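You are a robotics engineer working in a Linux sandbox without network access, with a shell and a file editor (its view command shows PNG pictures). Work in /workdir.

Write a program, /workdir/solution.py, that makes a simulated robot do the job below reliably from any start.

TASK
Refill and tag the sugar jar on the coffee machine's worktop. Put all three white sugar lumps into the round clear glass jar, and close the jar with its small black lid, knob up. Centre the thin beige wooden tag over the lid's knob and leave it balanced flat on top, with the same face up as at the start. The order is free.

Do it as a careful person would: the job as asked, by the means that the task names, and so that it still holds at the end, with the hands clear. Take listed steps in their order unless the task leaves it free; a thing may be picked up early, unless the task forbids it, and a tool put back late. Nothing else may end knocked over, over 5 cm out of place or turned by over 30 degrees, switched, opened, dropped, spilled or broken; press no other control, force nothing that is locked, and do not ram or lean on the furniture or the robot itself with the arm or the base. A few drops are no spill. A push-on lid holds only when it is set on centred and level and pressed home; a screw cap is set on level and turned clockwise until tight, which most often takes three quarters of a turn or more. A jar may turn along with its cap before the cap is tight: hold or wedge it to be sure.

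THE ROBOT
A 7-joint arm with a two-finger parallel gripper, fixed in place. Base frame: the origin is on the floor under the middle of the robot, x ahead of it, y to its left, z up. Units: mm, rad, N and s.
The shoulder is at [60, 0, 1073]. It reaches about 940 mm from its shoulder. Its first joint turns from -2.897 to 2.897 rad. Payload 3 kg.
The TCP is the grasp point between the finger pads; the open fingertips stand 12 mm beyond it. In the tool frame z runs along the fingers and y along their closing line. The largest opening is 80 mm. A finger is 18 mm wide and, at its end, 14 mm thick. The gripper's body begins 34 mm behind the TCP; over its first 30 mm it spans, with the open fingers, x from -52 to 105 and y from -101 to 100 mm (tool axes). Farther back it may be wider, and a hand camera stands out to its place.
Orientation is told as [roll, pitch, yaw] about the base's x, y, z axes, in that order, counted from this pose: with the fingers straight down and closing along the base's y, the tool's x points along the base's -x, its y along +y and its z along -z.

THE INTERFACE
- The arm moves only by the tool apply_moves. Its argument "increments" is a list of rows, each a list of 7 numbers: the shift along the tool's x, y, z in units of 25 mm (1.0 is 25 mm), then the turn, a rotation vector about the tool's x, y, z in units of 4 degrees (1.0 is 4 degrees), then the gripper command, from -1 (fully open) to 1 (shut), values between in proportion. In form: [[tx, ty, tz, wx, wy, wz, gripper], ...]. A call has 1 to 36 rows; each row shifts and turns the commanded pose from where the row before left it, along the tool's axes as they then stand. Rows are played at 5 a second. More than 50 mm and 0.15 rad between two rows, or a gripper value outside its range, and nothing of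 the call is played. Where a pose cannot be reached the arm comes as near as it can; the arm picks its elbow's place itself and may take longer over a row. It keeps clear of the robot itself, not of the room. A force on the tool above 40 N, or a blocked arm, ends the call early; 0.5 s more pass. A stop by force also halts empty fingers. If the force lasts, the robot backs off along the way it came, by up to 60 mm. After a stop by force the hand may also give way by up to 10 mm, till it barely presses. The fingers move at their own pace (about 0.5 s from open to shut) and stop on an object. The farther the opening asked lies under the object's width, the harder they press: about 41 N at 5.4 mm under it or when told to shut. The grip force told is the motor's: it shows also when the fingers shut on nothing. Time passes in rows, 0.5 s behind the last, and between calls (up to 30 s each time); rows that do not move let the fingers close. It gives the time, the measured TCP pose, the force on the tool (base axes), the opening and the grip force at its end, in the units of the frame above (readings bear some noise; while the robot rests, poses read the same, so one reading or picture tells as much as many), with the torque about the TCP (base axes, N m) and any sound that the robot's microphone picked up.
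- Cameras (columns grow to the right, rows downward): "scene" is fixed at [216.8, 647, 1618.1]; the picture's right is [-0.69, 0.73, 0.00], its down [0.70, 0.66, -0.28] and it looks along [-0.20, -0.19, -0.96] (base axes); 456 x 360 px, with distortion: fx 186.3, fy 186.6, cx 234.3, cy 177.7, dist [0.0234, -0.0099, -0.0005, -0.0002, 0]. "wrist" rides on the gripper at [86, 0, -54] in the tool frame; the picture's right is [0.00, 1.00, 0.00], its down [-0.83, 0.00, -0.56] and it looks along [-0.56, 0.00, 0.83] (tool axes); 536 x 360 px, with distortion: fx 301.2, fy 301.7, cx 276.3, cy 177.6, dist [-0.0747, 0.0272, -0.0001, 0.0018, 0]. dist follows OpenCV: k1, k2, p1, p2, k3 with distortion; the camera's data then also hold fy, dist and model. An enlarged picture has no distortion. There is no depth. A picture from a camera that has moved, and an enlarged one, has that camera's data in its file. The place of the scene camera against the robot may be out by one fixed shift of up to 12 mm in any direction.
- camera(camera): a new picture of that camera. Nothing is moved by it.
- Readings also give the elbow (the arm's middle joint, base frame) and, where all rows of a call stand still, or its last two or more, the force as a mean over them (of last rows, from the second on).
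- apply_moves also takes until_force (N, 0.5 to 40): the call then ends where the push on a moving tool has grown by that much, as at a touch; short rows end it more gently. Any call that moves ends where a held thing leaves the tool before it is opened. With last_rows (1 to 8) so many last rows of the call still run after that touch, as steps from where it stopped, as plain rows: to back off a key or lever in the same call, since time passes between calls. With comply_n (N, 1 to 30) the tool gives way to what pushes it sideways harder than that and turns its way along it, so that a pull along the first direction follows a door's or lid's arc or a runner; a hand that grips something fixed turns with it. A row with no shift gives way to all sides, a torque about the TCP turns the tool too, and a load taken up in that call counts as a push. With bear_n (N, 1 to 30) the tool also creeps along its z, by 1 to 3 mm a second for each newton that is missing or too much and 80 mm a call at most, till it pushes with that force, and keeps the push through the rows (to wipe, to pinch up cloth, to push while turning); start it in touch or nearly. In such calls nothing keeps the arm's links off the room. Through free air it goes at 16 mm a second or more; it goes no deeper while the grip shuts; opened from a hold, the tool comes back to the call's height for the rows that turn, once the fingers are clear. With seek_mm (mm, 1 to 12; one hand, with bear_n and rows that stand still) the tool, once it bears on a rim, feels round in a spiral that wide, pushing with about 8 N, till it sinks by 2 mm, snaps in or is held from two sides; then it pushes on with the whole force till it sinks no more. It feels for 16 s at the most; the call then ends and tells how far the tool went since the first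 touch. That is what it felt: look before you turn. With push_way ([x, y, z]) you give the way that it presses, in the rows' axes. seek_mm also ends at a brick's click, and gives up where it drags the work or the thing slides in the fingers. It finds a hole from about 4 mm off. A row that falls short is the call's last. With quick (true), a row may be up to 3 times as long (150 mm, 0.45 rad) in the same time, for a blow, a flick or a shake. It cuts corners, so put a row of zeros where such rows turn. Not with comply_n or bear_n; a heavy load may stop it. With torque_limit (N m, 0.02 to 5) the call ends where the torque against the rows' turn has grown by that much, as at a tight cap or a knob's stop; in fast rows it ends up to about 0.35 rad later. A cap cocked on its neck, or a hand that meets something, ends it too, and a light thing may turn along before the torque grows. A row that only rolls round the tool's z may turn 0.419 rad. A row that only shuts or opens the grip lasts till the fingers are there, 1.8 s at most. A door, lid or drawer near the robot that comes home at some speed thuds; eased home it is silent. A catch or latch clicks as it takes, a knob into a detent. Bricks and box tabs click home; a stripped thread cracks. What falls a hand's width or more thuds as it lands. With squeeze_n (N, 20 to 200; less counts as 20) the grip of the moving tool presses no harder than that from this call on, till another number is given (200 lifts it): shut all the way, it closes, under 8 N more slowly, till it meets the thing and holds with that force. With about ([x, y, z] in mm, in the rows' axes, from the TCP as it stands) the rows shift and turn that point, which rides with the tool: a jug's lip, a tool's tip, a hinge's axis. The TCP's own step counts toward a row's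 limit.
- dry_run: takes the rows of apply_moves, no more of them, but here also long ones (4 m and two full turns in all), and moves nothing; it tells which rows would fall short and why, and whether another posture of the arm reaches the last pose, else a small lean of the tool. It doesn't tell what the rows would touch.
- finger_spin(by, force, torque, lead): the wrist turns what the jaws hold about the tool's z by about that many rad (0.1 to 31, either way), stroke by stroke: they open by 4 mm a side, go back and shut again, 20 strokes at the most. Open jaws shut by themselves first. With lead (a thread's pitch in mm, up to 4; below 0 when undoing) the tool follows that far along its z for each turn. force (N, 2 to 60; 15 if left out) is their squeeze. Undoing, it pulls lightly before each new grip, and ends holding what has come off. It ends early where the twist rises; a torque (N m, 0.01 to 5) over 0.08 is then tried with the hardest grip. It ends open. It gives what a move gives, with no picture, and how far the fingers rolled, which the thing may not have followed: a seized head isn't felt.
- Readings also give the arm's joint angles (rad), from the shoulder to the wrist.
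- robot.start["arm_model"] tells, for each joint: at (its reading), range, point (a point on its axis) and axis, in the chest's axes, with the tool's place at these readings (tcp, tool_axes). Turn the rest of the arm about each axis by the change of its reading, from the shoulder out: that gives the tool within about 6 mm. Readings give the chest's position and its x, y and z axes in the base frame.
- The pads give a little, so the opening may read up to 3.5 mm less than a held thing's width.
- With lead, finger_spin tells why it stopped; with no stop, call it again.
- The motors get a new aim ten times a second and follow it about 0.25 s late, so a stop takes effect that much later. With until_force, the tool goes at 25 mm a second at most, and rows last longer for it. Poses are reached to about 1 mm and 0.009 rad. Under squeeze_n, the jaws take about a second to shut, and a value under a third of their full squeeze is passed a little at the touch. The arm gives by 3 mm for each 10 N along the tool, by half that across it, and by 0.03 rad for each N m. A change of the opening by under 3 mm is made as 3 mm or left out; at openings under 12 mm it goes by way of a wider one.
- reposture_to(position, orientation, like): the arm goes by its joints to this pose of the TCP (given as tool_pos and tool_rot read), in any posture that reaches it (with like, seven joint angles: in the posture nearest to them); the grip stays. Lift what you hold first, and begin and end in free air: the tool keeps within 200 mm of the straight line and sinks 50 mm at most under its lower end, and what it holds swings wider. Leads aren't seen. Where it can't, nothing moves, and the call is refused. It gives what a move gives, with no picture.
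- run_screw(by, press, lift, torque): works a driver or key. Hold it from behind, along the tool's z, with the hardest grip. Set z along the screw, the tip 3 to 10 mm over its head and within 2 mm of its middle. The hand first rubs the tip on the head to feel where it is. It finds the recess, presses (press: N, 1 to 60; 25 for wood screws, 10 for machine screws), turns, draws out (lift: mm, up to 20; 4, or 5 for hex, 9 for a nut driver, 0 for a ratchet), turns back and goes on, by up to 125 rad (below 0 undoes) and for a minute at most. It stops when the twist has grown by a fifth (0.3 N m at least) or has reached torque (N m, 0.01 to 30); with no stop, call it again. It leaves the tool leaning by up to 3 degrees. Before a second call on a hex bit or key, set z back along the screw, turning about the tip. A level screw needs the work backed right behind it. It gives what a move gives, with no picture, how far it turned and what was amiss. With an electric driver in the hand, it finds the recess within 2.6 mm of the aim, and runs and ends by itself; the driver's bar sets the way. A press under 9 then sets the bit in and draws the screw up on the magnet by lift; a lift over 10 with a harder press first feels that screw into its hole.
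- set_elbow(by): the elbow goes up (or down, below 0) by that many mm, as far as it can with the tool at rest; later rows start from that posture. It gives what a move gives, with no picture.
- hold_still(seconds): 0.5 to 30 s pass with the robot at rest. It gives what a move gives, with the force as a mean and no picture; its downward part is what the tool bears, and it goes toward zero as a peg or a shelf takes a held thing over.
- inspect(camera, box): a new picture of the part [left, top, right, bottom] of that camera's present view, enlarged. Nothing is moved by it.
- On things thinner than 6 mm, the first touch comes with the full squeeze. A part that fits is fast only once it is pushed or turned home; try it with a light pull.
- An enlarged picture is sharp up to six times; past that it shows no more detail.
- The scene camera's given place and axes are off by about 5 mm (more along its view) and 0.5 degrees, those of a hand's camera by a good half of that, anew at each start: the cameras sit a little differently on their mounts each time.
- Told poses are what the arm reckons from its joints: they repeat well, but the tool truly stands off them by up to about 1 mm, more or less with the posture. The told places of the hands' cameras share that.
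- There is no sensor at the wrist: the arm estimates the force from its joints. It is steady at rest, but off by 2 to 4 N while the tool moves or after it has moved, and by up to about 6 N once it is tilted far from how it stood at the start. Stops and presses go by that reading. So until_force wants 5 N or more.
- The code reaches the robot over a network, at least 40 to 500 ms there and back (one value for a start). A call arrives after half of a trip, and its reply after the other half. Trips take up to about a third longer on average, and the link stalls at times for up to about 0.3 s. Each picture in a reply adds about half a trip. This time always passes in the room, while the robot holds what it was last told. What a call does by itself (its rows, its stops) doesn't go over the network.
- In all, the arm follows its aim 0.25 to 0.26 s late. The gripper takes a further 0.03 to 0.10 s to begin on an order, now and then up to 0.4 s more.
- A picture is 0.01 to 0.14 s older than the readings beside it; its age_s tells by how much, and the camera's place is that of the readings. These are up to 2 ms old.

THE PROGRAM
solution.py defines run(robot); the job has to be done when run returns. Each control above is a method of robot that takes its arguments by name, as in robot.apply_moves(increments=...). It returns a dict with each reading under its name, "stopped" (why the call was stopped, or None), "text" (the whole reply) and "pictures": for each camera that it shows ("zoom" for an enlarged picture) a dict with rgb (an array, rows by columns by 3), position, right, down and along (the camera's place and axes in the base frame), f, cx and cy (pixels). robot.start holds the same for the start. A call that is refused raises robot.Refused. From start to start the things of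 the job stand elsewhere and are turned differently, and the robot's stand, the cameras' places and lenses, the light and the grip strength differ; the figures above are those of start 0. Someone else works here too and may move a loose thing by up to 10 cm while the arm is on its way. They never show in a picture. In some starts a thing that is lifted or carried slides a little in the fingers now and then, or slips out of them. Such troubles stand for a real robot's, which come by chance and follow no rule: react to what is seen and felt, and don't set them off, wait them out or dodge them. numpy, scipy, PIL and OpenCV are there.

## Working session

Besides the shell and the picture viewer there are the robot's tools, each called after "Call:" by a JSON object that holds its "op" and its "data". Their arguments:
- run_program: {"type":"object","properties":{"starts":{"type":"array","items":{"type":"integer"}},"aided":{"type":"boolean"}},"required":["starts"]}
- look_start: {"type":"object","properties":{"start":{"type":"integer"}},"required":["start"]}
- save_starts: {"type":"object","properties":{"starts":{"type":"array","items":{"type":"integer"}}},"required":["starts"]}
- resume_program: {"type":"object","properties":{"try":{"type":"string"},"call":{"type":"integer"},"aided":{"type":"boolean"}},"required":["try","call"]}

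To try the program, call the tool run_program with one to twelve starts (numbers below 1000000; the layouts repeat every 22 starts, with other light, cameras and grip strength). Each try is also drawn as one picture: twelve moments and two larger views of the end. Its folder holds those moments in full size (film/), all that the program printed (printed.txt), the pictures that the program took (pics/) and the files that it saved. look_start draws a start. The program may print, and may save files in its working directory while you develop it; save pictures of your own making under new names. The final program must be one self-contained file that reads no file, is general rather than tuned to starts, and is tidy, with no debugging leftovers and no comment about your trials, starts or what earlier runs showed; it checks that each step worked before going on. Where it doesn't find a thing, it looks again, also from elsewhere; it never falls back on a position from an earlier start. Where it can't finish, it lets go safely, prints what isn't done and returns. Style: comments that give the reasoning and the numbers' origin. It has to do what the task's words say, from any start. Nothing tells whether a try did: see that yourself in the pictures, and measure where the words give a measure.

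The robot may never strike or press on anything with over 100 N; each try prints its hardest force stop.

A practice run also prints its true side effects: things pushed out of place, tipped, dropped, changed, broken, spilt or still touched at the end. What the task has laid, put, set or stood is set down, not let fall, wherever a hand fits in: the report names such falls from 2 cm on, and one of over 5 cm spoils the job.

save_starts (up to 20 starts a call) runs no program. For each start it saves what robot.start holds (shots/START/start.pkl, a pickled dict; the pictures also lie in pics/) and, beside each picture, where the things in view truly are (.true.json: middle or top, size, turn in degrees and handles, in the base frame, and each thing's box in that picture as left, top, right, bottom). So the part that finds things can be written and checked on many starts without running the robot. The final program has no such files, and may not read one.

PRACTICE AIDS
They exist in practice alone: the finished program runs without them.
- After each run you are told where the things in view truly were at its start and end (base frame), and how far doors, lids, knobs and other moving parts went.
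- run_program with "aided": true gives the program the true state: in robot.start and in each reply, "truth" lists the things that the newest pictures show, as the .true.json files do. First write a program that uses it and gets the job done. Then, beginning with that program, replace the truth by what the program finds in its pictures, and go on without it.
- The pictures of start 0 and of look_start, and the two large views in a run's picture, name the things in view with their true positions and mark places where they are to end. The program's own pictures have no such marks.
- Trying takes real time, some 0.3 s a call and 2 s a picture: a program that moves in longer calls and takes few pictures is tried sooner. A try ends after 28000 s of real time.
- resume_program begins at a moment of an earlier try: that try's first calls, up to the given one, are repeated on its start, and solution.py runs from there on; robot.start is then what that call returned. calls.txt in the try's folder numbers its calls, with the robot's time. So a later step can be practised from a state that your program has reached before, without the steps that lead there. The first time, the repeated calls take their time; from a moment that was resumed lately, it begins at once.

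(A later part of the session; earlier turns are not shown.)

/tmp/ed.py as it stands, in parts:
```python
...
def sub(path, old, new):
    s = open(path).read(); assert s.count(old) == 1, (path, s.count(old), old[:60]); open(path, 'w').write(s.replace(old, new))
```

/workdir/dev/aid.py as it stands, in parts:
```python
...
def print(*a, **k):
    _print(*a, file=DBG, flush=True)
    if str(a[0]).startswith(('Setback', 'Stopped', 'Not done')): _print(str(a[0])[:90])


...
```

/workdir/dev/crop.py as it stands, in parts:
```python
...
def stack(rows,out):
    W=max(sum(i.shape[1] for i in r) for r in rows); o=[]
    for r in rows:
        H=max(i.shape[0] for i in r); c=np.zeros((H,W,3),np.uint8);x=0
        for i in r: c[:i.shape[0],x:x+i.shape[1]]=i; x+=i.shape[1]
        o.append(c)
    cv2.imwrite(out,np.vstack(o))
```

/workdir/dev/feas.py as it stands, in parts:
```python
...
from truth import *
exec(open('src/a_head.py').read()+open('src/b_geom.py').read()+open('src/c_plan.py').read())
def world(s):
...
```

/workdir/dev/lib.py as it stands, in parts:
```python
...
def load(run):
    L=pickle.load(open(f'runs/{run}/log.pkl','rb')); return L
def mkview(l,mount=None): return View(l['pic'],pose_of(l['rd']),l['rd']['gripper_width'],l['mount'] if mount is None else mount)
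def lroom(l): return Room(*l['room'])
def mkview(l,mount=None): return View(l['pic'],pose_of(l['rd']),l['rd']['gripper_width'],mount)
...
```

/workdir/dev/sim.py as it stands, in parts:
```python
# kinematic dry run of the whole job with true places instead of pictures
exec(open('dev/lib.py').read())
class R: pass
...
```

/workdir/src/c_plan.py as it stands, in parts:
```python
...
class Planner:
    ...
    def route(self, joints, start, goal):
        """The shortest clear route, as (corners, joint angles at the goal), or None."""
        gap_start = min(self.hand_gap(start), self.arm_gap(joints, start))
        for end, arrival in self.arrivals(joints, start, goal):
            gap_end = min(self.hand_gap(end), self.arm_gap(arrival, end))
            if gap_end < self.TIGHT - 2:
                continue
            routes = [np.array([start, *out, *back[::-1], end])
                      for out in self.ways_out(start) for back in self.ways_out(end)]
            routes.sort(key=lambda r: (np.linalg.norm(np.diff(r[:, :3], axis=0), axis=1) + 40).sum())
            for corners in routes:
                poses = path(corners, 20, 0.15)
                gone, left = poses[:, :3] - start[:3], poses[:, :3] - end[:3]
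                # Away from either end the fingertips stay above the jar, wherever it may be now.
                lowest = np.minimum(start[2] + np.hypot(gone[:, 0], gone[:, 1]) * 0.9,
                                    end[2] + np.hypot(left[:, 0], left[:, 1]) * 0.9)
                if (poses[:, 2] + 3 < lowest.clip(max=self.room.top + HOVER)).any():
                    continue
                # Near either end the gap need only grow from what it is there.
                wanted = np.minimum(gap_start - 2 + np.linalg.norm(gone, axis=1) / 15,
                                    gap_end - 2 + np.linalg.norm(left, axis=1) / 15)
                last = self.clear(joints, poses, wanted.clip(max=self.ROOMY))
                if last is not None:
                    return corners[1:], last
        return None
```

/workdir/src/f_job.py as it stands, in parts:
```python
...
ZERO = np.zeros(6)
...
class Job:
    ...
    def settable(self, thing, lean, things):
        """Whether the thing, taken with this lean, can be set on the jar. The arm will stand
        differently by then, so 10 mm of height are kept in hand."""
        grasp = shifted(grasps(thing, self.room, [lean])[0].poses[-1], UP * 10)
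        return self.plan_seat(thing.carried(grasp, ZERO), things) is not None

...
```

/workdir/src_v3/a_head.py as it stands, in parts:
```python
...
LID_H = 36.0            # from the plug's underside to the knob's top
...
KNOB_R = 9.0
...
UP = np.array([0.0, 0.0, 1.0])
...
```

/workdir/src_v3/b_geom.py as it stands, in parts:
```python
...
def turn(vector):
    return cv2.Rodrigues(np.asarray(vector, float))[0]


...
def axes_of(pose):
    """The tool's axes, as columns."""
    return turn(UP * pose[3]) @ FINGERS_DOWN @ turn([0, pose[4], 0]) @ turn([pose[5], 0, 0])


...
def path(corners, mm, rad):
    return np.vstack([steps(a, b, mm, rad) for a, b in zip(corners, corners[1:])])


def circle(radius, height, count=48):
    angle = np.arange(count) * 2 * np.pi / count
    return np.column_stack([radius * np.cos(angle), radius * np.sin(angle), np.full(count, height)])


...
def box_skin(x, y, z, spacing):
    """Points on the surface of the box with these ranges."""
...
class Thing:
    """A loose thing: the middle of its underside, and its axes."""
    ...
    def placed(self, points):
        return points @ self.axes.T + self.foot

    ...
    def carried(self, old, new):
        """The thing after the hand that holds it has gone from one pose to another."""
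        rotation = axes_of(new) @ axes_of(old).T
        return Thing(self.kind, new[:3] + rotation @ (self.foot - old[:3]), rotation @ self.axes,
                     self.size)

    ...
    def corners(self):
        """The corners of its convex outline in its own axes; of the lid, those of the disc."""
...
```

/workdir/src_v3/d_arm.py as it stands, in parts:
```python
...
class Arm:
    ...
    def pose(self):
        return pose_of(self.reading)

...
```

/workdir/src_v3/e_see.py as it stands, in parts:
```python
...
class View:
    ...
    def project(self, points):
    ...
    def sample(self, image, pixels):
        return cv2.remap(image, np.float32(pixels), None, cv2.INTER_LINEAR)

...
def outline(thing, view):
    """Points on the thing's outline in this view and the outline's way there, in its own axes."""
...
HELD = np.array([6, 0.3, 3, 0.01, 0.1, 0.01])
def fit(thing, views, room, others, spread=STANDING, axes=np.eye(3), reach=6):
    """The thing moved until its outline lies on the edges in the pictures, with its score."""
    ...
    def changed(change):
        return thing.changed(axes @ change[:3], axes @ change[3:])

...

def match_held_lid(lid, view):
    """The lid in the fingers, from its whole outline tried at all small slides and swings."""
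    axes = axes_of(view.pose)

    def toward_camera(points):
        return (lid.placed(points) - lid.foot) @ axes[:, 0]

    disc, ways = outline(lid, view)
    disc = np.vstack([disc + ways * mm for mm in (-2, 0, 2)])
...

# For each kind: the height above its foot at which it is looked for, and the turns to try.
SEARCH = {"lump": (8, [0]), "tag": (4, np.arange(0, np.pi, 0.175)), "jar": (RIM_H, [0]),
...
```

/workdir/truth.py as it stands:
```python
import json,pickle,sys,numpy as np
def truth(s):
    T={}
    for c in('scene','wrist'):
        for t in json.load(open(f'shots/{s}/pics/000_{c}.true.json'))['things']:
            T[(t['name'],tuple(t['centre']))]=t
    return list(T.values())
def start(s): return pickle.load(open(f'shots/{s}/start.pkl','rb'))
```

```bash
cd /workdir && python3 - <<'E'
exec(open('/tmp/ed.py').read())
f='src/f_job.py'
sub(f,'so 10 mm of height','so 5 mm of height')
sub(f,'.poses[-1], UP * 10)','.poses[-1], UP * 5)')
f='src/c_plan.py'
sub(f,'''np.linalg.norm(gone, axis=1) / 15,''','''np.linalg.norm(gone, axis=1) / 25,''')
sub(f,'''np.linalg.norm(left, axis=1) / 15)''','''np.linalg.norm(left, axis=1) / 25)''')
E
python3 dev/sim.py 6 28 && ./mk.sh
```

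```text
6 5 L[-36,0] >[-68,0] L[5,0] >[-68,0] push[168,37] PUSH [-193.  167.] PUSH [-193.  167.] RAKE[-90,-17] >[0,0] lid[0,-9] >[0,-9] RE tag/[-66,-17] >[0,-17] end h 365 9s
28 5 RE L[-36,0] >[-68,0] L[5,0] >[-68,0] push[168,37] PUSH [-193.  167.] PUSH [-193.  167.] RAKE[-101,-17] >[0,0] RE lid[0,-9] >[0,-9] tag/[-66,-17] >[0,-17] end h 365 9s
```

Call:
{"op": "run_program", "data": {"starts": [6], "aided": true}}

```text
start 6: the program ran to its end; ended at 718 s after 362 calls; force stops 0; side effects: sugar lump jar was pushed out of place; picture: runs/013_start6/film.png
truly, at the start (base frame, mm): sugar lump middle [360.0, 315.0, 921.0], turned -40.0 degrees; sugar lump jar middle [621.0, 441.0, 962.0], turned 27.0 degrees; sugar lump middle [681.0, 385.0, 921.0], turned -135.0 degrees; sugar lump middle [519.0, 252.0, 921.0], turned -81.0 degrees; sugar jar lid middle [856.0, 64.0, 941.0], turned -45.0 degrees; wooden jar tag middle [687.0, 141.0, 917.0], turned -21.0 degrees; brew button middle [665.0, 270.0, 1114.0], slid to -0.0 (shut 0.0, open 3.0); brewer pod lid middle [722.0, 299.0, 1190.0], turned to -0.0 degrees (shut 0.0, open 85.0); brewer cup size dial middle [797.0, 264.0, 1119.0], turned to 0.0 degrees (shut 0.0, open 90.0); pod coffee brewer middle [785.0, 361.0, 1043.0], turned -45.0 degrees
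truly, at the end (base frame, mm): sugar lump middle [633.0, 502.0, 927.0], turned -77.0 degrees; sugar lump jar middle [651.0, 500.0, 962.0], turned 28.0 degrees; sugar lump middle [671.0, 513.0, 929.0], turned -139.0 degrees; sugar lump middle [644.0, 480.0, 927.0], turned -117.0 degrees; wooden jar tag middle [586.0, 161.0, 917.0], turned 45.0 degrees; brew button middle [665.0, 270.0, 1114.0], slid to -0.0 (shut 0.0, open 3.0); brewer pod lid middle [722.0, 299.0, 1190.0], turned to -0.0 degrees (shut 0.0, open 85.0); brewer cup size dial middle [797.0, 264.0, 1119.0], turned to 0.0 degrees (shut 0.0, open 90.0); pod coffee brewer middle [785.0, 361.0, 1043.0], turned -45.0 degrees; cork coaster middle [856.0, 63.0, 919.0], turned -45.0 degrees
truly, parts that move: brew button slides from 0 (shut) to 3 (open) mm: -0 at the start, -0 to -0 on the way, -0 at the end; brewer pod lid turns from 0 (shut) to 85 (open) degrees: -0 at the start, -0 to -0 on the way, -0 at the end; brewer cup size dial turns from 0 (shut) to 90 (open) degrees: 0 at the start, 0 to 0 on the way, 0 at the end; coffee corner cupboard left door turns from 0 (shut) to 100 (open) degrees: 0 at the start, 0 to 0 on the way, 0 at the end; range front left knob turns from 0 (shut) to 270 (open) degrees: 0 at the start, 0 to 0 on the way, 0 at the end
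Setback: the tag is no longer where it was.
Setback: the jar isn't to be seen.
Setback: the arm stopped in row 13: the held thing left the tool; the commanded pose is no
Setback: the tag isn't to be seen in the fingers.
Setback: the jar isn't to be seen.
Setback: the jar isn't to be seen.
Not done: the tag isn't on the knob.
```

```bash
cd /workdir && cut -c1-230 runs/013_start6/dbg.txt
```

```text
[9|2|13s] take_stock: jar[-170.7  101.    -0. ] y1 t0.0 s0.99; lid[256.9  -2.3   8. ] y45 t0.0 s1.29; coaster[256.8  -1.1  -0. ] y25 t0.0 s0.81; tag[ 84.4 -63.9  -0. ] y23 t0.0 s1.00; lump[-110.9 -102.6   -0. ] y-33 t0.0 s1.00; lu
[15|4|26s] take_stock: jar[-173.   101.9    0. ] y0 t0.0 s0.98; lid[260.1  -0.7   8. ] y45 t0.0 s1.34; coaster[260.2   0.7   0. ] y19 t0.0 s0.91; tag[ 86.3 -64.3   0. ] y24 t0.0 s1.00; lump[-110.7 -104.6    0. ] y-35 t0.0 s1.00; l
[15|4|26s] find_room: [671.9 246.2 915.4] -45.13 mount [-0.1 41.1 99. ] [-0.03, -0.17, -0.01]
[17|4|41s] approach: [-110.7 -104.6   15. ] [-35.   0.   0.] open 30 q3 0.14
[19|5|42s] confirm: lump[-111.  -104.8    0. ] y-37 t0.0 s1.00 err[ 0.3 -1.   0.4] truetilt 0
[25|6|52s] confirm: lump[-111.2 -104.7    0. ] y-36 t0.0 s1.00 err[ 0.3 -0.9  0.4] truetilt 0
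[32|6|65s] take: lump w 15.4
[33|6|67s] approach: [-173.   101.9   83. ] [-67.5   0.    0. ] open 30 q3 0.17
  TRUTH in hand: lump [ 0.8  0.3 16. ] tilt 0 w 15.4 (look 7)
[35|7|68s] measure_jar: True jar[-173.5  101.4    0. ] y1 t0.0 s1.00 err[ 0.4 -0.3  0.4] truetilt 0
  TRUTH in hand: lump [ 1.1  0.4 15.5] tilt 0 w 15.4 (look 8)
[41|8|75s] measure_jar: True jar[-173.5  101.1    0. ] y-1 t0.0 s1.00 err[ 0.1 -0.5  0.4] truetilt 0
[47|8|91s] approach: [-267.7 -172.6   15. ] [5.6 0.  0. ] open 30 q3 0.26
[49|9|92s] confirm: lump[-268.2 -173.    -0. ] y6 t0.0 s1.00 err[ 0.1 -0.7  0.4] truetilt 0
[55|10|102s] confirm: lump[-267.9 -172.7   -0. ] y5 t0.0 s1.00 err[ 0.5 -0.7  0.4] truetilt 0
[62|10|115s] take: lump w 15.4
[63|10|118s] approach: [-173.5  101.1   83. ] [-45.   0.   0.] open 30 q3 0.21
  TRUTH in hand: lump [ 1.1  0.7 15.8] tilt 0 w 15.4 (look 11)
  TRUTH new place: lump [-165.4   80.1    5.6] tilt 0 (look 11)
[65|11|119s] measure_jar: True jar[-173.6  101.6    0. ] y-2 t0.0 s1.00 err[ 0.4 -1.1  0.4] truetilt 0
  TRUTH in hand: lump [ 0.9  0.3 16.1] tilt 0 w 15.4 (look 12)
[71|12|126s] measure_jar: True jar[-173.6  101.7    0. ] y-3 t0.0 s0.98 err[ 0.5 -0.9  0.4] truetilt 0
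[78|12|151s] approach: [-205.   115.8   30. ] [168.4  37.2   0. ] open 60 q3 0.05
  TRUTH new place: lump [-185.2   90.     5.6] tilt 0 (look 13)
  TRUTH new place: lump [-205.2  153.6    5.6] tilt 0 (look 15)
  TRUTH new place: jar [-194.6  164.2   -0.4] tilt 0 (look 15)
  TRUTH new place: lump [-185.4  145.2    5.6] tilt 0 (look 15)
[93|15|181s] make_room: 
[102|18|199s] take_stock: jar[-192.8  165.7    0. ] y2 t0.0 s1.00; lid[260.   -0.6   8. ] y45 t0.0 s1.33; coaster[260.2   0.7   0. ] y18 t0.0 s0.99; tag[ 86.5 -64.5   0. ] y24 t0.0 s1.00; lump[-89.4 104.4   0. ] y-1 t0.0 s1.00
[104|18|211s] approach: [-92.1  76.4  17.1] [-90.8 -17.2   0. ] open 80 q3 0.33
[106|19|212s] confirm: lump[-90.4 104.2   0. ] y1 t0.0 s1.00 err[ 1.  -1.1  0.4] truetilt 0
[112|20|222s] confirm: lump[-90.3 104.3  -0. ] y1 t0.0 s1.00 err[ 1.1 -1.2  0.4] truetilt 0
[119|20|237s] take: lump w 15.4
[120|20|244s] approach: [-192.8  165.7   83. ] [0. 0. 0.] open 30 q3 0.40
  TRUTH in hand: lump [ 1.3  0.6 20.7] tilt 18 w 15.4 (look 21)
[122|21|246s] measure_jar: True jar[-194.   164.3    0. ] y2 t0.0 s1.00 err[ 0.5 -0.4  0.4] truetilt 0
  TRUTH in hand: lump [ 0.9  0.4 21.3] tilt 18 w 15.4 (look 22)
[126|22|250s] measure_jar: True jar[-193.9  164.2    0. ] y2 t0.0 s0.96 err[ 0.5 -0.5  0.4] truetilt 0
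  TRUTH new place: lump [-208.7  152.9    5.6] tilt 0 (look 23)
  TRUTH new place: lump [-189.7  187.6    5.6] tilt 90 (look 23)
[139|25|275s] take_stock: jar[-192.9  165.7   -0. ] y4 t0.0 s0.99; lid[260.1  -0.9   8. ] y45 t0.0 s1.32; coaster[260.2   0.4   0. ] y1 t0.0 s0.91; tag[ 86.4 -64.6   0. ] y24 t0.0 s1.00
[141|25|287s] approach: [260.1  -2.1  41.2] [ 0.  -8.6  0. ] open 36 q3 0.27
[143|26|288s] confirm: lid[259.6  -0.2   8. ] y45 t0.0 s1.42 err[-1.1 -1.9  0.4] truetilt 0
[149|27|296s] confirm: lid[259.4  -0.4   8. ] y45 t0.0 s1.22 err[-1.3 -1.9  0.4] truetilt 0
[156|27|309s] take: lid w 17.0
[157|27|317s] approach: [-193.1  164.3  122.4] [ 0.  -8.6  0.2] open 36 q3 0.54
  TRUTH in hand: lid [ 2.2  1.1 34.8] tilt 0 w 17.0 (look 28)
[159|28|318s] measure_jar: True jar[-193.5  164.1   -0. ] y5 t0.0 s0.95 err[ 0.7 -0.8  0.4] truetilt 0
   match [-1.2  0.   1.9] [ 0.   0.7 -0. ] 0.45
[159|28|318s] measure_held: [ 3.6  0.  33.3] tilt 8.6 s0.00 err[-0.4 -1.9  1.3] truetilt 0
  TRUTH in hand: lid [ 2.2  0.7 34.9] tilt 0 w 17.0 (look 29)
   match [-0.4 -0.   1.4] [-0.   1.4 -0. ] 0.51
[165|29|325s] measure_held: [ 3.6  0.  33.3] tilt 8.6 s0.00 err[-0.7 -1.6  1.5] truetilt 0
  [166] stop: stopped in row 12: the force on the tool changed by as much as was ask [650.9, 498.7, 1038.3] w 17.0 []
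[166|29|330s] set_on_jar: 0.5
  TRUTH new place: lid [-194.6  165.6   88.6] tilt 0 (look 30)
[171|30|336s] measure_jar: True lid[-193.6  165.4   89. ] y44 t0.0 s0.60 err[ 0.5 -0.8  0.4] truetilt 0
[173|30|346s] approach: [ 84.2 -65.5  17.1] [-66.4 -17.2   0. ] open 62 q3 0.50
[175|31|348s] confirm: tag[ 88.  -63.5   0. ] y24 t0.0 s0.78 err[ 2.  -2.   0.4] truetilt 0
  TRUTH new place: tag [ -3.8 -96.3  -0.4] tilt 0 (look 32)
Setback: the tag is no longer where it was.
[196|35|387s] take_stock: coaster[260.8   0.4   0. ] y1 t0.0 s0.88; tag[ -2.7 -96.7   0. ] y25 t0.0 s1.00
[202|37|400s] take_stock: coaster[260.9   0.6   0. ] y18 t0.0 s0.98; tag[ -2.8 -96.6   0. ] y25 t0.0 s1.00
Setback: the jar isn't to be seen.
[212|40|427s] take_stock: jar[-192.7  167.1    0. ] y45 t0.0 s0.00; lid[-192.7  167.1   89. ] y42 t0.0 s0.79; coaster[261.    0.4   0. ] y-1 t0.0 s0.99; tag[ -2.6 -96.8   0. ] y24 t0.0 s1.00
[214|40|441s] approach: [ -4.8 -97.7  17.1] [-65.5 -17.2   0. ] open 62 q3 0.96
[216|41|443s] confirm: tag[ -2.7 -96.5  -0. ] y24 t0.0 s1.00 err[ 0.6 -0.9  0.4] truetilt 0
[222|42|453s] confirm: tag[ -3.2 -96.7  -0. ] y25 t0.0 s1.00 err[ 0.1 -0.7  0.4] truetilt 0
  [231] stop: stopped in row 5: the force on the tool changed by as much as was aske [599.1, 182.0, 929.2] w 62.1 []
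[233|42|470s] take: tag w 47.0
[234|42|478s] approach: [-192.7  164.7  138.8] [  0.  -17.3  -0. ] open 62 q3 0.67
  TRUTH in hand: tag [ 3.5  0.4 19.5] tilt 4 w 47.0 (look 43)
[236|43|479s] measure_jar: True lid[-193.5  165.5   89. ] y43 t0.0 s0.73 err[ 0.7 -0.9  0.4] truetilt 0
[236|43|479s] measure_held: [2.8 0.9 4.2] tilt 7.5 s0.00 err[-2.9 -2.4 14.9] truetilt 4
  TRUTH in hand: tag [ 3.9  0.  27.4] tilt 13 w 47.0 (look 44)
[242|44|486s] measure_held: [ 2.   0.1 17.9] tilt 20.7 s0.00 err[0.5 0.4 9.7] truetilt 13
[242|44|486s] measure_jar: True lid[-193.6  165.3   89. ] y45 t0.0 s0.90 err[ 0.4 -1.   0.4] truetilt 0
  [243] stop: stopped in row 13: the held thing left the tool; the commanded pose is [650.3, 496.4, 1071.3] w 25.4 []
Setback: the arm stopped in row 13: the held thing left the tool; the commanded pose is now the measured one.
  TRUTH new place: tag [-200.2  165.6  124.6] tilt 0 (look 45)
[253|47|507s] take_stock: jar[-193.6  165.3    0. ] y45 t0.0 s0.00; lid[-193.6  165.3   89. ] y45 t0.0 s0.90; coaster[260.8   0.7   0. ] y17 t0.0 s0.91; tag[-198.6  165.6  125. ] y85 t0.0 s1.00; lump[221.  158.5  -0. ] y65 t0.0 s0
[259|49|522s] take_stock: jar[-192.8  166.7    0. ] y45 t0.0 s0.00; lid[-192.8  166.7   89. ] y44 t0.0 s0.78; coaster[260.8   0.7  -0. ] y18 t0.0 s0.97; tag[-198.6  165.6  125. ] y85 t0.0 s0.88
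[261|49|540s] approach: [-198.8  163.3  142.1] [ -5.4 -17.2   0. ] open 62 q3 0.76
[263|50|542s] confirm: tag[-199.4  165.   125. ] y85 t0.0 s0.79 err[ 0.1 -1.1  0.4] truetilt 0
[267|51|545s] confirm: tag[-199.7  164.8  125. ] y85 t0.0 s0.79 err[-0.1 -1.   0.4] truetilt 0
[278|51|561s] take: tag w 47.2
[279|51|562s] approach: [-192.8  164.   135. ] [  0.  -17.3   0. ] open 62 q3 0.76
  TRUTH in hand: tag [-0.1  1.  10.9] tilt 0 w 47.2 (look 52)
[281|52|563s] measure_jar: True lid[-193.3  164.9   89. ] y43 t0.0 s0.63 err[ 0.4 -1.4  0.4] truetilt 0
[281|52|563s] measure_held: [2.6 1.1 1.3] tilt 10.0 s0.00 err[-4.  -3.7  8.3] truetilt 0
  TRUTH in hand: tag [ 1.1  0.9 16.5] tilt 7 w 47.2 (look 53)
[287|53|570s] measure_held: [0.1 0.6 2.3] tilt 7.7 s0.00 err[-0.8 -1.3 14.1] truetilt 7
[287|53|570s] measure_jar: True lid[-193.6  165.2   89. ] y45 t0.0 s0.84 err[ 0.4 -1.   0.4] truetilt 0
  TRUTH in hand: tag [ 1.2  1.  17.8] tilt 9 w 47.2 (look 54)
[293|54|576s] measure_held: [-1.1  0.3  2.9] tilt 6.7 s0.00 err[ 0.8 -0.5 15.1] truetilt 9
[293|54|576s] measure_jar: True lid[-193.1  165.3   89. ] y45 t0.0 s0.86 err[ 0.8 -1.3  0.4] truetilt 0
  TRUTH in hand: tag [ 0.6  0.4 18.7] tilt 11 w 47.2 (look 55)
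Setback: the tag isn't to be seen in the fingers.
[302|55|589s] approach: [   0.3 -121.5    2.7] [ 0.  -6.6 -0.4] open 61.2 q3 0.69
  TRUTH in hand: tag [ 0.7  0.8 19.2] tilt 11 w 47.2 (look 56)
  [309] stop: stopped in row 9: the force on the tool changed by as much as was aske [585.4, 159.8, 928.2] w 47.2 []
[311|56|609s] put_down: 
  TRUTH new place: tag [  -0.2 -121.    -0.4] tilt 0 (look 57)
[320|59|622s] take_stock: coaster[260.8   0.3   0. ] y1 t0.0 s0.93; tag[   1.2 -121.6    0. ] y90 t0.0 s1.00
[326|61|636s] take_stock: coaster[260.8   0.6   0. ] y18 t0.0 s0.96; tag[   0.8 -121.2    0. ] y90 t0.0 s1.00
reposture [0.14, -0.51, 0.0, 2.11, 0.0, 1.47, -0.9] [0.017, -0.403, 0.101, 2.115, 0.044, 1.429, -0.679] [ 0.3 -0.1  0.3 -0.   0.  -0. ] None
Setback: the jar isn't to be seen.
[340|65|669s] take_stock: coaster[261.    0.6  -0. ] y17 t0.0 s0.93; tag[   1.2 -121.5    0. ] y89 t0.0 s1.00
[346|67|682s] take_stock: coaster[260.9   0.8  -0. ] y18 t0.0 s0.95; tag[   0.7 -121.3    0. ] y89 t0.0 s1.00
Setback: the jar isn't to be seen.
[356|70|704s] take_stock: coaster[261.    0.7   0. ] y17 t0.0 s1.00; tag[   1.3 -121.4    0. ] y89 t0.0 s1.00
[362|72|717s] take_stock: coaster[260.9   0.7  -0. ] y19 t0.0 s0.97; tag[   0.8 -121.3    0. ] y89 t0.0 s1.00
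Not done: the tag isn't on the knob.
cpu 136.047036771
END 
```

View /workdir/runs/013_start6/film.png

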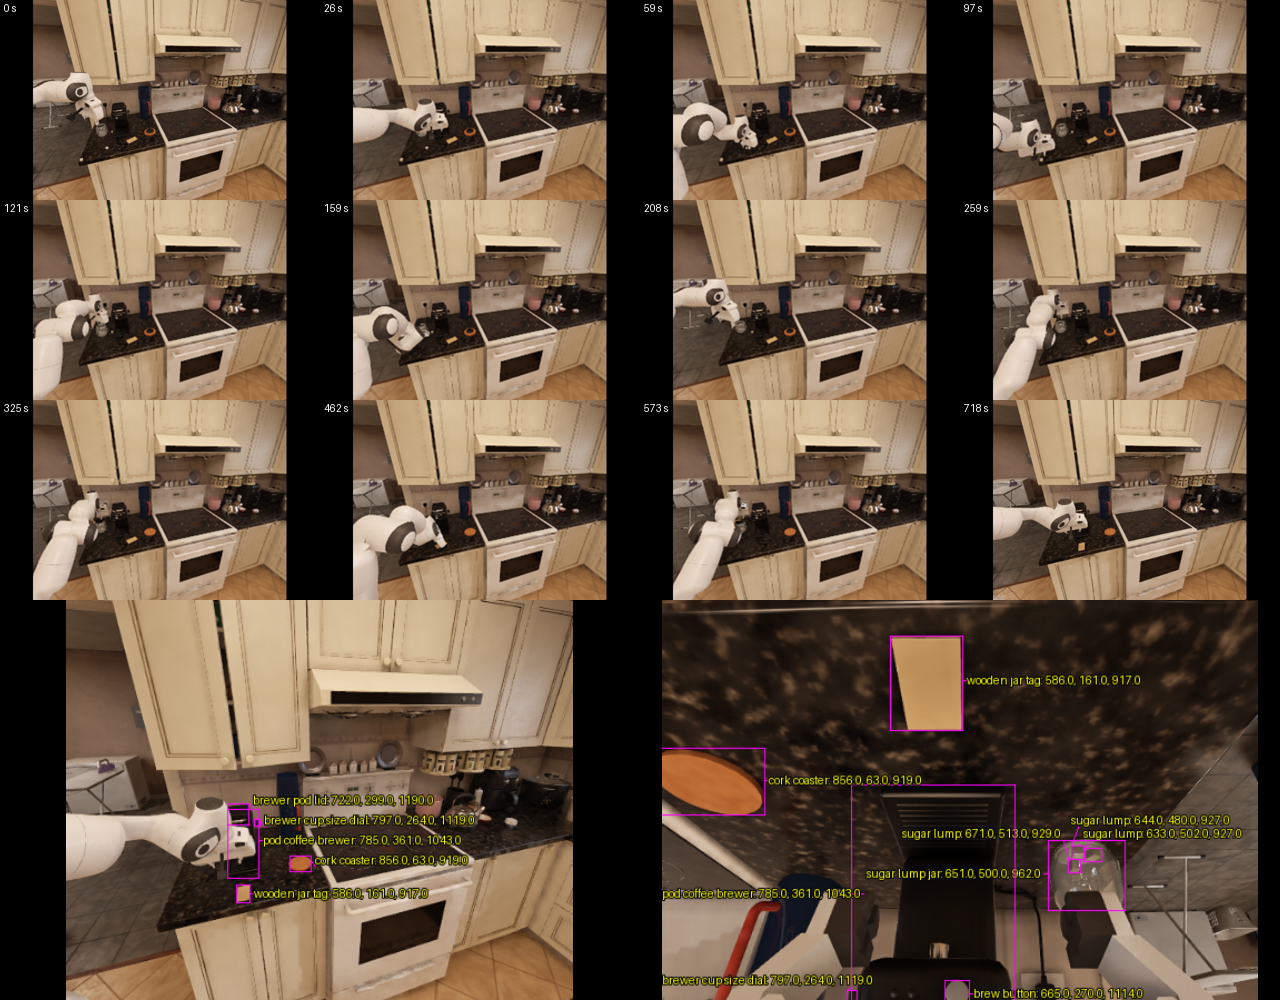

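```bash
cd /workdir && cat > dev/t31.py <<'E'
import sys; A=sys.argv[1:]; sys.argv=sys.argv[:1]
exec(open('dev/lib.py').read())
L=load(A[0]); ims=[]
for k in map(int,A[1:]):
    l=L[k]; v=mkview(l,l['mount']); im=v.picture['rgb'].copy()
    im=cv2.resize(np.uint8(255*(im/255.)**.7),None,fx=1.3,fy=1.3)
    if l['held']:
        h=Thing(*l['held']).carried(ZERO,v.pose)
        for p in v.project(h.placed(h.corners())): cv2.circle(im,tuple(((p+.5)*1.3).astype(int)),2,(0,255,0),-1)
    cv2.putText(im,str(k),(5,20),0,.7,(255,255,0),2); ims.append(im)
while len(ims)%2: ims.append(ims[0]*0)
cv2.imwrite('/tmp/o.png',np.vstack([np.hstack(ims[i:i+2]) for i in range(0,len(ims),2)])[...,::-1])
E
python3 dev/t31.py 013_start6 43 44 52 53 33 35
```

```text
(no output)
```

View /tmp/o.png

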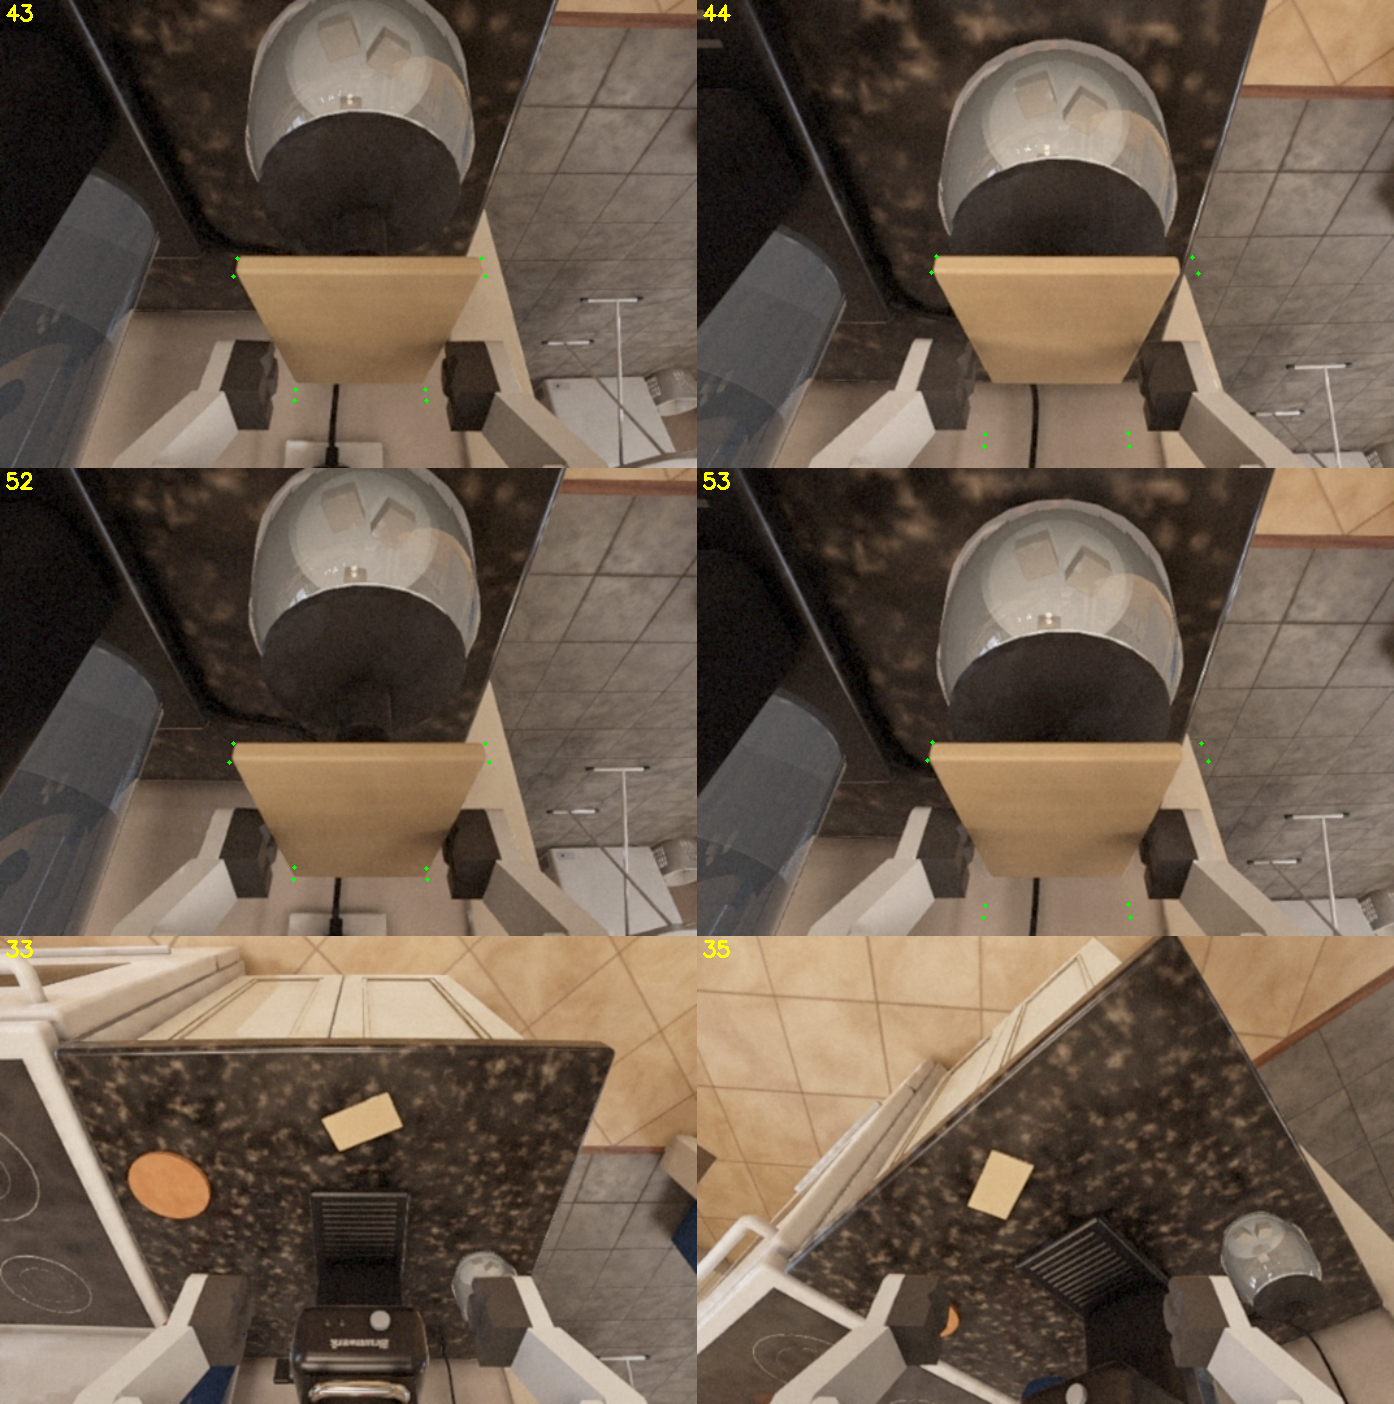

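```bash
cd /workdir && python3 - <<'E'
s=open('src/e_see.py').read()
a=s.index('def match_held_lid(lid, view):'); b=s.index('# For each kind: the height above its foot')
new='''def held_lid_marks(lid, view):
    """The points of the held lid's outline that can be relied on, their ways, and the picture."""
    def toward_camera(points):
        return (lid.placed(points) - lid.foot) @ axes_of(view.pose)[:, 0]

    disc, ways = outline(lid, view)
    disc = np.vstack([disc + ways * mm for mm in (-2, 0, 2)])
    knob, face = circle(KNOB_R, LID_H - 0.5), circle(26, 12)
    ways = np.vstack([ways, ways, ways, np.cross(UP, knob) / KNOB_R])
    # The fingers leave the disc's near half in view, and between them the far side of the knob.
    used = np.r_[toward_camera(disc) > -12, toward_camera(knob) < -6]
    # With bright parts cut off, the jar's rim draws no more than a speckle does.
    face = view.project(lid.placed(face[toward_camera(face) > 5]))
    shade = np.median(view.sample(view.grey, face[None]))
    image = np.minimum(view.grey, 1.5 * shade + 10) / (shade + 20)
    return np.vstack([disc, knob])[used], ways[used], image


def held_tag_marks(tag, view):
    """The same for the tag. Wall and floor may be as bright as it is, so the picture tells how
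    far each colour is from the tag's own, mostly by hue."""
    colour = np.log(view.rgb + 10)
    colour -= 0.8 * colour.mean(2, keepdims=True)
    face = view.project(tag.placed(box_skin((0, 20), (-10, 10), (0, 4), 4) - [10, 0, 0]))
    own = np.median(view.sample(colour, face[None])[0], axis=0)
    return *outline(tag, view), np.linalg.norm(colour - own, axis=2).clip(max=0.25) * 3


def match_held(thing, view):
    """The thing in the fingers, from its whole outline tried at all small slides and swings."""
    axes = axes_of(view.pose)
    points, ways, image = (held_lid_marks if thing.kind == "lid" else held_tag_marks)(thing, view)
    pixels = view.project(thing.placed(points))
    used = view.sample(view.free, pixels[None])[0] > 0
    normals = (view.project(thing.placed(points + ways * 0.1)) - pixels)[used, ::-1] * [1, -1]
    normals /= np.linalg.norm(normals, axis=1)[:, None]
    x, y, z = ((thing.placed(points[used]) - view.pose[:3]) @ axes).T
    best = np.zeros(3)      # the slide along the tool's x and z, and the swing
    for blur, step, counts in ((1.5, 1, (12, 8, 9)), (1, 0.3, (7, 7, 7))):
        smooth = cv2.GaussianBlur(image, (0, 0), blur)
        slopes = np.dstack([cv2.Sobel(smooth, -1, 1, 0), cv2.Sobel(smooth, -1, 0, 1)]) * blur / 3.2
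        changes = np.array(list(itertools.product(*(range(-n, n + 1) for n in counts))))
        changes = best + changes * [0.8, 0.8, 0.025] * step
        along, down, swing = changes.T[..., None]
        moved = np.stack([np.cos(swing) * x + np.sin(swing) * z + along, y + 0 * swing,
                          np.cos(swing) * z - np.sin(swing) * x + down], -1)
        across = view.sample(slopes, view.project(moved @ axes.T + view.pose[:3])) * normals
        scores = np.sqrt(np.abs(across.sum(-1))).mean(1)
        best = changes[scores.argmax()]
    swing = axes[:, 1] * best[2]
    arm = thing.foot - view.pose[:3]
    found = thing.changed(turn(swing) @ arm - arm + axes @ [best[0], 0, best[1]], swing)
    found.score = scores.max()
    return found


'''
open('src/e_see.py','w').write(s[:a]+new+s[b:])
E
cat > dev/t32.py <<'E'
import sys; A=sys.argv[1:]; sys.argv=sys.argv[:1]
exec(open('dev/lib.py').read())
rng=np.random.default_rng(0)
for run in A or sorted(os.path.basename(os.path.dirname(p)) for p in glob.glob('runs/*/log.pkl')):
    try: L=load(run)
    except Exception as e: continue
    base=None
    for k,l in enumerate(L):
        if not isinstance(l,dict) or not l.get('held') or l['held'][0]!='tag' or l.get('mount') is None or len(l['mount'])!=6: base=None; continue
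        v=mkview(l,l['mount'])
        if v.opening<40: continue
        base=base or Thing(*l['held']); g=base.carried(ZERO,v.pose); ax=axes_of(v.pose)
        T=l['truth']; T=T['things'] if isinstance(T,dict) else T
        t=[x for x in T if 'tag' in x['name']]
        if not t: continue
        t=t[0]; c=np.array(t['centre']); out=[]
        for d in range(3):
            gg=g if d==0 else g.changed(ax@[rng.uniform(-6,6),0,rng.uniform(-3,3)],ax[:,1]*rng.uniform(-.12,.12))
            f=match_held(gg,v); out.append(f"{((f.placed(np.array([0,0,2.]))-c)@ax).round(1)} t{np.degrees(f.tilt):.1f} s{f.score:.2f}")
        o=fit(g,[v],lroom(l),[],HELD,ax,8)
        print(run,k,'true tilt',t['tilt'],'guess',((g.placed(np.array([0,0,2.]))-c)@ax).round(1),'|',' | '.join(out),'| old',((o.placed(np.array([0,0,2.]))-c)@ax).round(1),f't{np.degrees(o.tilt):.1f}')
E
sed -i '2s/^/import os\n/' dev/t32.py; time python3 dev/t32.py
```

```text
009_start10 37 true tilt 0 guess [-2.4  0.4  0.2] | [-1.6  0.4  0.8] t0.7 s0.54 | [-1.5  0.4  0.7] t0.7 s0.55 | [-2.2  0.4  0.3] t1.5 s0.47 | old [-1.1  0.3  0.5] t0.2
009_start3 29 true tilt 0 guess [ 0.5 -0.3  0.2] | [-0.3 -0.3  1.3] t0.3 s0.51 | [-0.4 -0.3  1.3] t0.2 s0.57 | [-0.8 -0.3  1.6] t0.3 s0.58 | old [ 0.1 -0.4  0.7] t0.2
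009_start3 30 true tilt 0 guess [ 0.2 -0.7  0.7] | [-0.8 -0.7  2. ] t0.5 s0.50 | [-1.1 -0.7  2.1] t0.5 s0.52 | [-0.7 -0.7  1.9] t0.5 s0.46 | old [-0.2 -0.8  1.1] t0.4
009_start3 31 true tilt 0 guess [ 0.1 -1.   0.8] | [-0.7 -1.   1.9] t0.3 s0.51 | [-0.1 -1.   2.2] t1.4 s0.42 | [-0.9 -1.   2.1] t0.4 s0.44 | old [-0.3 -1.1  1.3] t0.2
010_start1 52 true tilt 0 guess [ 0.3  0.7 -1.1] | [-3.2  0.7  0.3] t1.8 s0.50 | [-3.   0.7  0.2] t1.9 s0.49 | [-0.1  0.7 -0.2] t0.5 s0.56 | old [-0.2  0.7 -0.5] t0.4
010_start1 53 true tilt 0 guess [ 0.5  1.3 -0.8] | [-2.7  1.3  0.1] t1.8 s0.48 | [ 0.5  1.3 -0.2] t0.2 s0.53 | [ 0.2  1.3 -0.2] t0.3 s0.56 | old [ 0.   1.3 -0.2] t0.2
010_start1 54 true tilt 0 guess [ 0.1  1.2 -1.2] | [-3.1  1.2 -0.3] t1.8 s0.47 | [-0.2  1.2 -0.5] t0.3 s0.53 | [-1.8  1.2  1.4] t1.5 s0.47 | old [-0.3  1.3 -0.6] t0.1
010_start10 51 true tilt 0 guess [-0.1  0.3 -0.7] | [-0.7  0.3  0.1] t0.4 s0.51 | [-2.   0.3  1.4] t0.9 s0.51 | [-1.1  0.3  0.5] t0.3 s0.53 | old [-0.9  0.3  0.1] t0.3
010_start10 52 true tilt 0 guess [-0.   0.5 -0.3] | [-0.6  0.5  0.5] t0.2 s0.53 | [-3.9  0.5  1.1] t1.5 s0.49 | [-1.1  0.5  1.1] t0.4 s0.54 | old [-0.8  0.4  0.5] t0.2
010_start10 53 true tilt 0 guess [ 0.2 -0.2 -0.4] | [-1.7 -0.2  1.7] t0.9 s0.51 | [-3.9 -0.2  2.3] t0.3 s0.45 | [-1.7 -0.2  1.5] t0.9 s0.53 | old [-0.5 -0.2  0.2] t0.2
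010_start9 31 true tilt 0 guess [-0.1 -0.8 -0.9] | [-4.5 -0.8  0.8] t1.3 s0.45 | [-3.8 -0.8  0.5] t1.8 s0.43 | [-4.4 -0.8  0.8] t1.2 s0.45 | old [-0.7 -0.8  0.1] t0.3
010_start9 32 true tilt 1 guess [-0.7 -0.3 -0.7] | [-5.2 -0.3  1.1] t0.8 s0.45 | [-5.1 -0.3  1.1] t0.8 s0.46 | [-4.9 -0.3  0.9] t0.9 s0.43 | old [-1.3 -0.3  0.1] t0.5
010_start9 33 true tilt 0 guess [ 0.4 -0.  -0.3] | [-3.9 -0.   1.3] t1.6 s0.47 | [-4.3 -0.   1.7] t1.2 s0.48 | [-3.9 -0.   1.3] t1.7 s0.46 | old [-0.3  0.   0.4] t0.0
013_start6 43 true tilt 4 guess [-1.2 -0.4 -3.7] | [-0.8 -0.4  0.3] t3.6 s0.57 | [-1.  -0.4  0.4] t3.8 s0.57 | [-0.6 -0.4  0.1] t3.8 s0.57 | old [  0.2   0.5 -13.5] t9.6
013_start6 44 true tilt 13 guess [-1.2 -0.2 -3.5] | [-0.6 -0.2  0.2] t13.3 s0.56 | [-0.4 -0.2 -0.1] t13.4 s0.56 | [-0.9 -0.2  0.4] t13.2 s0.56 | old [-1.  -0.2  0.4] t13.5
013_start6 52 true tilt 0 guess [ 0.6 -1.  -0.5] | [ 0.  -1.   0.8] t0.3 s0.59 | [-0.2 -1.   1. ] t0.4 s0.59 | [-0.2 -1.   0.9] t0.4 s0.58 | old [ 3.   0.2 -9.6] t7.1
013_start6 53 true tilt 7 guess [ 0.1 -1.  -0.1] | [-0.4 -1.   1.2] t7.3 s0.56 | [-0.3 -1.   1. ] t7.4 s0.55 | [-0.6 -1.   1.3] t7.5 s0.56 | old [ 2.4 -0.4  0.8] t10.6
013_start6 54 true tilt 9 guess [-0.1 -1.2 -0.4] | [-0.7 -1.2  0.9] t9.4 s0.54 | [-0.9 -1.2  1. ] t9.5 s0.54 | [-0.4 -1.2  0.6] t9.6 s0.53 | old [-0.8 -0.9 -5.1] t3.0
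013_start6 55 true tilt 11 guess [ 0.5 -0.5 -0.3] | [ 0.2 -0.5  0.8] t10.6 s0.52 | [ 0.5 -0.5  0.5] t10.7 s0.52 | [ 0.5 -0.5  0.5] t10.7 s0.52 | old [-0.3 -0.4  0.9] t10.6
013_start6 56 true tilt 11 guess [ 0.3 -0.9 -0.7] | [-0.7 -0.9  0.6] t11.3 s0.48 | [-5.2 -0.9  2. ] t12.9 s0.46 | [-0.9 -0.9  0.8] t11.1 s0.47 | old [-0.3 -0.9  0.4] t11.0
real	0m10.638s
user	0m9.301s
sys	0m1.459s
```

```bash
cd /workdir && python3 - <<'E'
s=open('src/e_see.py').read()
a=s.index('def held_tag_marks(tag, view):'); b=s.index('def match_held(thing, view):')
new='''def held_tag_marks(tag, view):
    """The same for the tag. The wall may be as bright as it is, but is less yellow."""
    return *outline(tag, view), view.rgb @ np.float32([1, 0.4, -1.2]) / view.grey.mean()


'''
open('src/e_see.py','w').write(s[:a]+new+s[b:])
E
python3 dev/t32.py
```

```text
009_start10 37 true tilt 0 guess [-2.4  0.4  0.2] | [-1.1  0.4  0.5] t0.4 s0.81 | [-1.2  0.4  0.5] t0.4 s0.81 | [-1.   0.4  0.4] t0.4 s0.81 | old [-1.1  0.3  0.5] t0.2
009_start3 29 true tilt 0 guess [ 0.5 -0.3  0.2] | [ 0.2 -0.3  0.5] t0.3 s0.96 | [ 0.3 -0.3  0.6] t0.2 s0.96 | [-0.  -0.3  0.8] t0.3 s0.97 | old [ 0.1 -0.4  0.7] t0.2
009_start3 30 true tilt 0 guess [ 0.2 -0.7  0.7] | [-0.3 -0.7  1.3] t0.5 s0.96 | [-0.3 -0.7  1.3] t0.5 s0.97 | [-0.  -0.7  0.9] t0.5 s0.95 | old [-0.2 -0.8  1.1] t0.4
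009_start3 31 true tilt 0 guess [ 0.1 -1.   0.8] | [-0.2 -1.   1.1] t0.3 s0.96 | [-0.5 -1.   1.1] t0.8 s1.03 | [-0.1 -1.   1.1] t0.2 s0.96 | old [-0.3 -1.1  1.3] t0.2
010_start1 52 true tilt 0 guess [ 0.3  0.7 -1.1] | [-0.   0.7 -0.5] t0.4 s0.90 | [ 0.1  0.7 -0.8] t0.5 s0.89 | [-0.5  0.7 -0.2] t0.0 s0.90 | old [-0.2  0.7 -0.5] t0.4
010_start1 53 true tilt 0 guess [ 0.5  1.3 -0.8] | [ 0.1  1.3 -0.2] t0.2 s0.91 | [-0.   1.3 -0. ] t0.4 s0.91 | [ 0.   1.3 -0. ] t0.3 s0.90 | old [ 0.   1.3 -0.2] t0.2
010_start1 54 true tilt 0 guess [ 0.1  1.2 -1.2] | [-0.2  1.2 -0.6] t0.2 s0.90 | [-0.3  1.2 -0.5] t0.3 s0.90 | [-0.2  1.2 -0.7] t0.2 s0.90 | old [-0.3  1.3 -0.6] t0.1
010_start10 51 true tilt 0 guess [-0.1  0.3 -0.7] | [-0.9  0.3  0.1] t0.4 s0.93 | [-0.9  0.3  0.1] t0.3 s0.93 | [-1.1  0.3  0.2] t0.3 s0.93 | old [-0.9  0.3  0.1] t0.3
010_start10 52 true tilt 0 guess [-0.   0.5 -0.3] | [-0.8  0.5  0.5] t0.2 s0.94 | [-0.7  0.5  0.4] t0.2 s0.93 | [-0.7  0.5  0.5] t0.2 s0.93 | old [-0.8  0.4  0.5] t0.2
010_start10 53 true tilt 0 guess [ 0.2 -0.2 -0.4] | [-0.5 -0.2  0.2] t0.3 s0.95 | [-0.7 -0.2  0.4] t0.3 s0.94 | [-0.8 -0.2  0.6] t0.4 s0.94 | old [-0.5 -0.2  0.2] t0.2
010_start9 31 true tilt 0 guess [-0.1 -0.8 -0.9] | [-0.6 -0.8 -0.1] t0.3 s0.76 | [-0.7 -0.8 -0.3] t0.1 s0.75 | [-0.8 -0.8 -0.1] t0.3 s0.76 | old [-0.7 -0.8  0.1] t0.3
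010_start9 32 true tilt 1 guess [-0.7 -0.3 -0.7] | [-1.2 -0.3  0.1] t0.3 s0.76 | [-1.4 -0.3  0.2] t0.5 s0.75 | [-1.3 -0.3  0.2] t0.6 s0.74 | old [-1.3 -0.3  0.1] t0.5
010_start9 33 true tilt 0 guess [ 0.4 -0.  -0.3] | [-0.4 -0.   0.5] t0.3 s0.82 | [-0.4 -0.   0.6] t0.3 s0.81 | [-0.4 -0.   0.6] t0.2 s0.82 | old [-0.3  0.   0.4] t0.0
013_start6 43 true tilt 4 guess [-1.2 -0.4 -3.7] | [-1.3 -0.4  0.5] t3.6 s0.62 | [-1.  -0.4  0.5] t3.8 s0.64 | [-1.1 -0.4  0.5] t3.8 s0.63 | old [  0.2   0.5 -13.5] t9.6
013_start6 44 true tilt 13 guess [-1.2 -0.2 -3.5] | [-1.  -0.2  0.4] t13.3 s0.88 | [-1.1 -0.2  0.6] t13.4 s0.88 | [-0.8 -0.2  0.3] t13.6 s0.89 | old [-1.  -0.2  0.4] t13.5
013_start6 52 true tilt 0 guess [ 0.6 -1.  -0.5] | [-1.6 -1.  -4.1] t6.9 s0.56 | [-0.6 -1.   0.8] t0.1 s0.58 | [-1.5 -1.  -4.1] t6.7 s0.57 | old [ 3.   0.2 -9.6] t7.1
013_start6 53 true tilt 7 guess [ 0.1 -1.  -0.1] | [-0.9 -1.   1.5] t7.3 s0.67 | [-0.5 -1.   1. ] t7.4 s0.66 | [-0.6 -1.   1.3] t7.5 s0.68 | old [ 2.4 -0.4  0.8] t10.6
013_start6 54 true tilt 9 guess [-0.1 -1.2 -0.4] | [-1.1 -1.2  1.2] t9.4 s0.73 | [-0.9 -1.2  1. ] t9.5 s0.73 | [-0.6 -1.2  0.9] t9.6 s0.74 | old [-0.8 -0.9 -5.1] t3.0
013_start6 55 true tilt 11 guess [ 0.5 -0.5 -0.3] | [-0.6 -0.5  1.3] t10.6 s0.79 | [-0.3 -0.5  1.2] t10.7 s0.78 | [-0.5 -0.5  1.3] t10.7 s0.78 | old [-0.3 -0.4  0.9] t10.6
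013_start6 56 true tilt 11 guess [ 0.3 -0.9 -0.7] | [-0.2 -0.9  0.4] t10.9 s1.04 | [-0.1 -0.9  0.2] t11.1 s1.05 | [-0.7 -0.9  0.7] t10.7 s1.03 | old [-0.3 -0.9  0.4] t11.0
```

```bash
cd /workdir && cat > /tmp/v.py <<'E'
import sys; sys.argv=sys.argv[:1]
exec(open('dev/lib.py').read())
rows=[]
for run,k in (('013_start6',52),('013_start6',43),('010_start9',31),('010_start1',52)):
    l=load(run)[k]; v=mkview(l,l['mount']); c=v.rgb[120:350,130:430]
    a=c@np.float32([1,.4,-1.2])/v.grey.mean(); b=(c@np.float32([1,.4,-1.4]))/(c.mean(2)+30)
    g=lambda x,s: np.repeat(np.uint8(np.clip(x*s,0,255))[...,None],3,2)
    rows.append(np.hstack([np.uint8(c),g(a,120),g(b,250)]))
cv2.imwrite('/tmp/o.png',cv2.resize(np.vstack(rows),None,fx=1.2,fy=1.2)[...,::-1])
E
python3 /tmp/v.py
```

```text
(no output)
```

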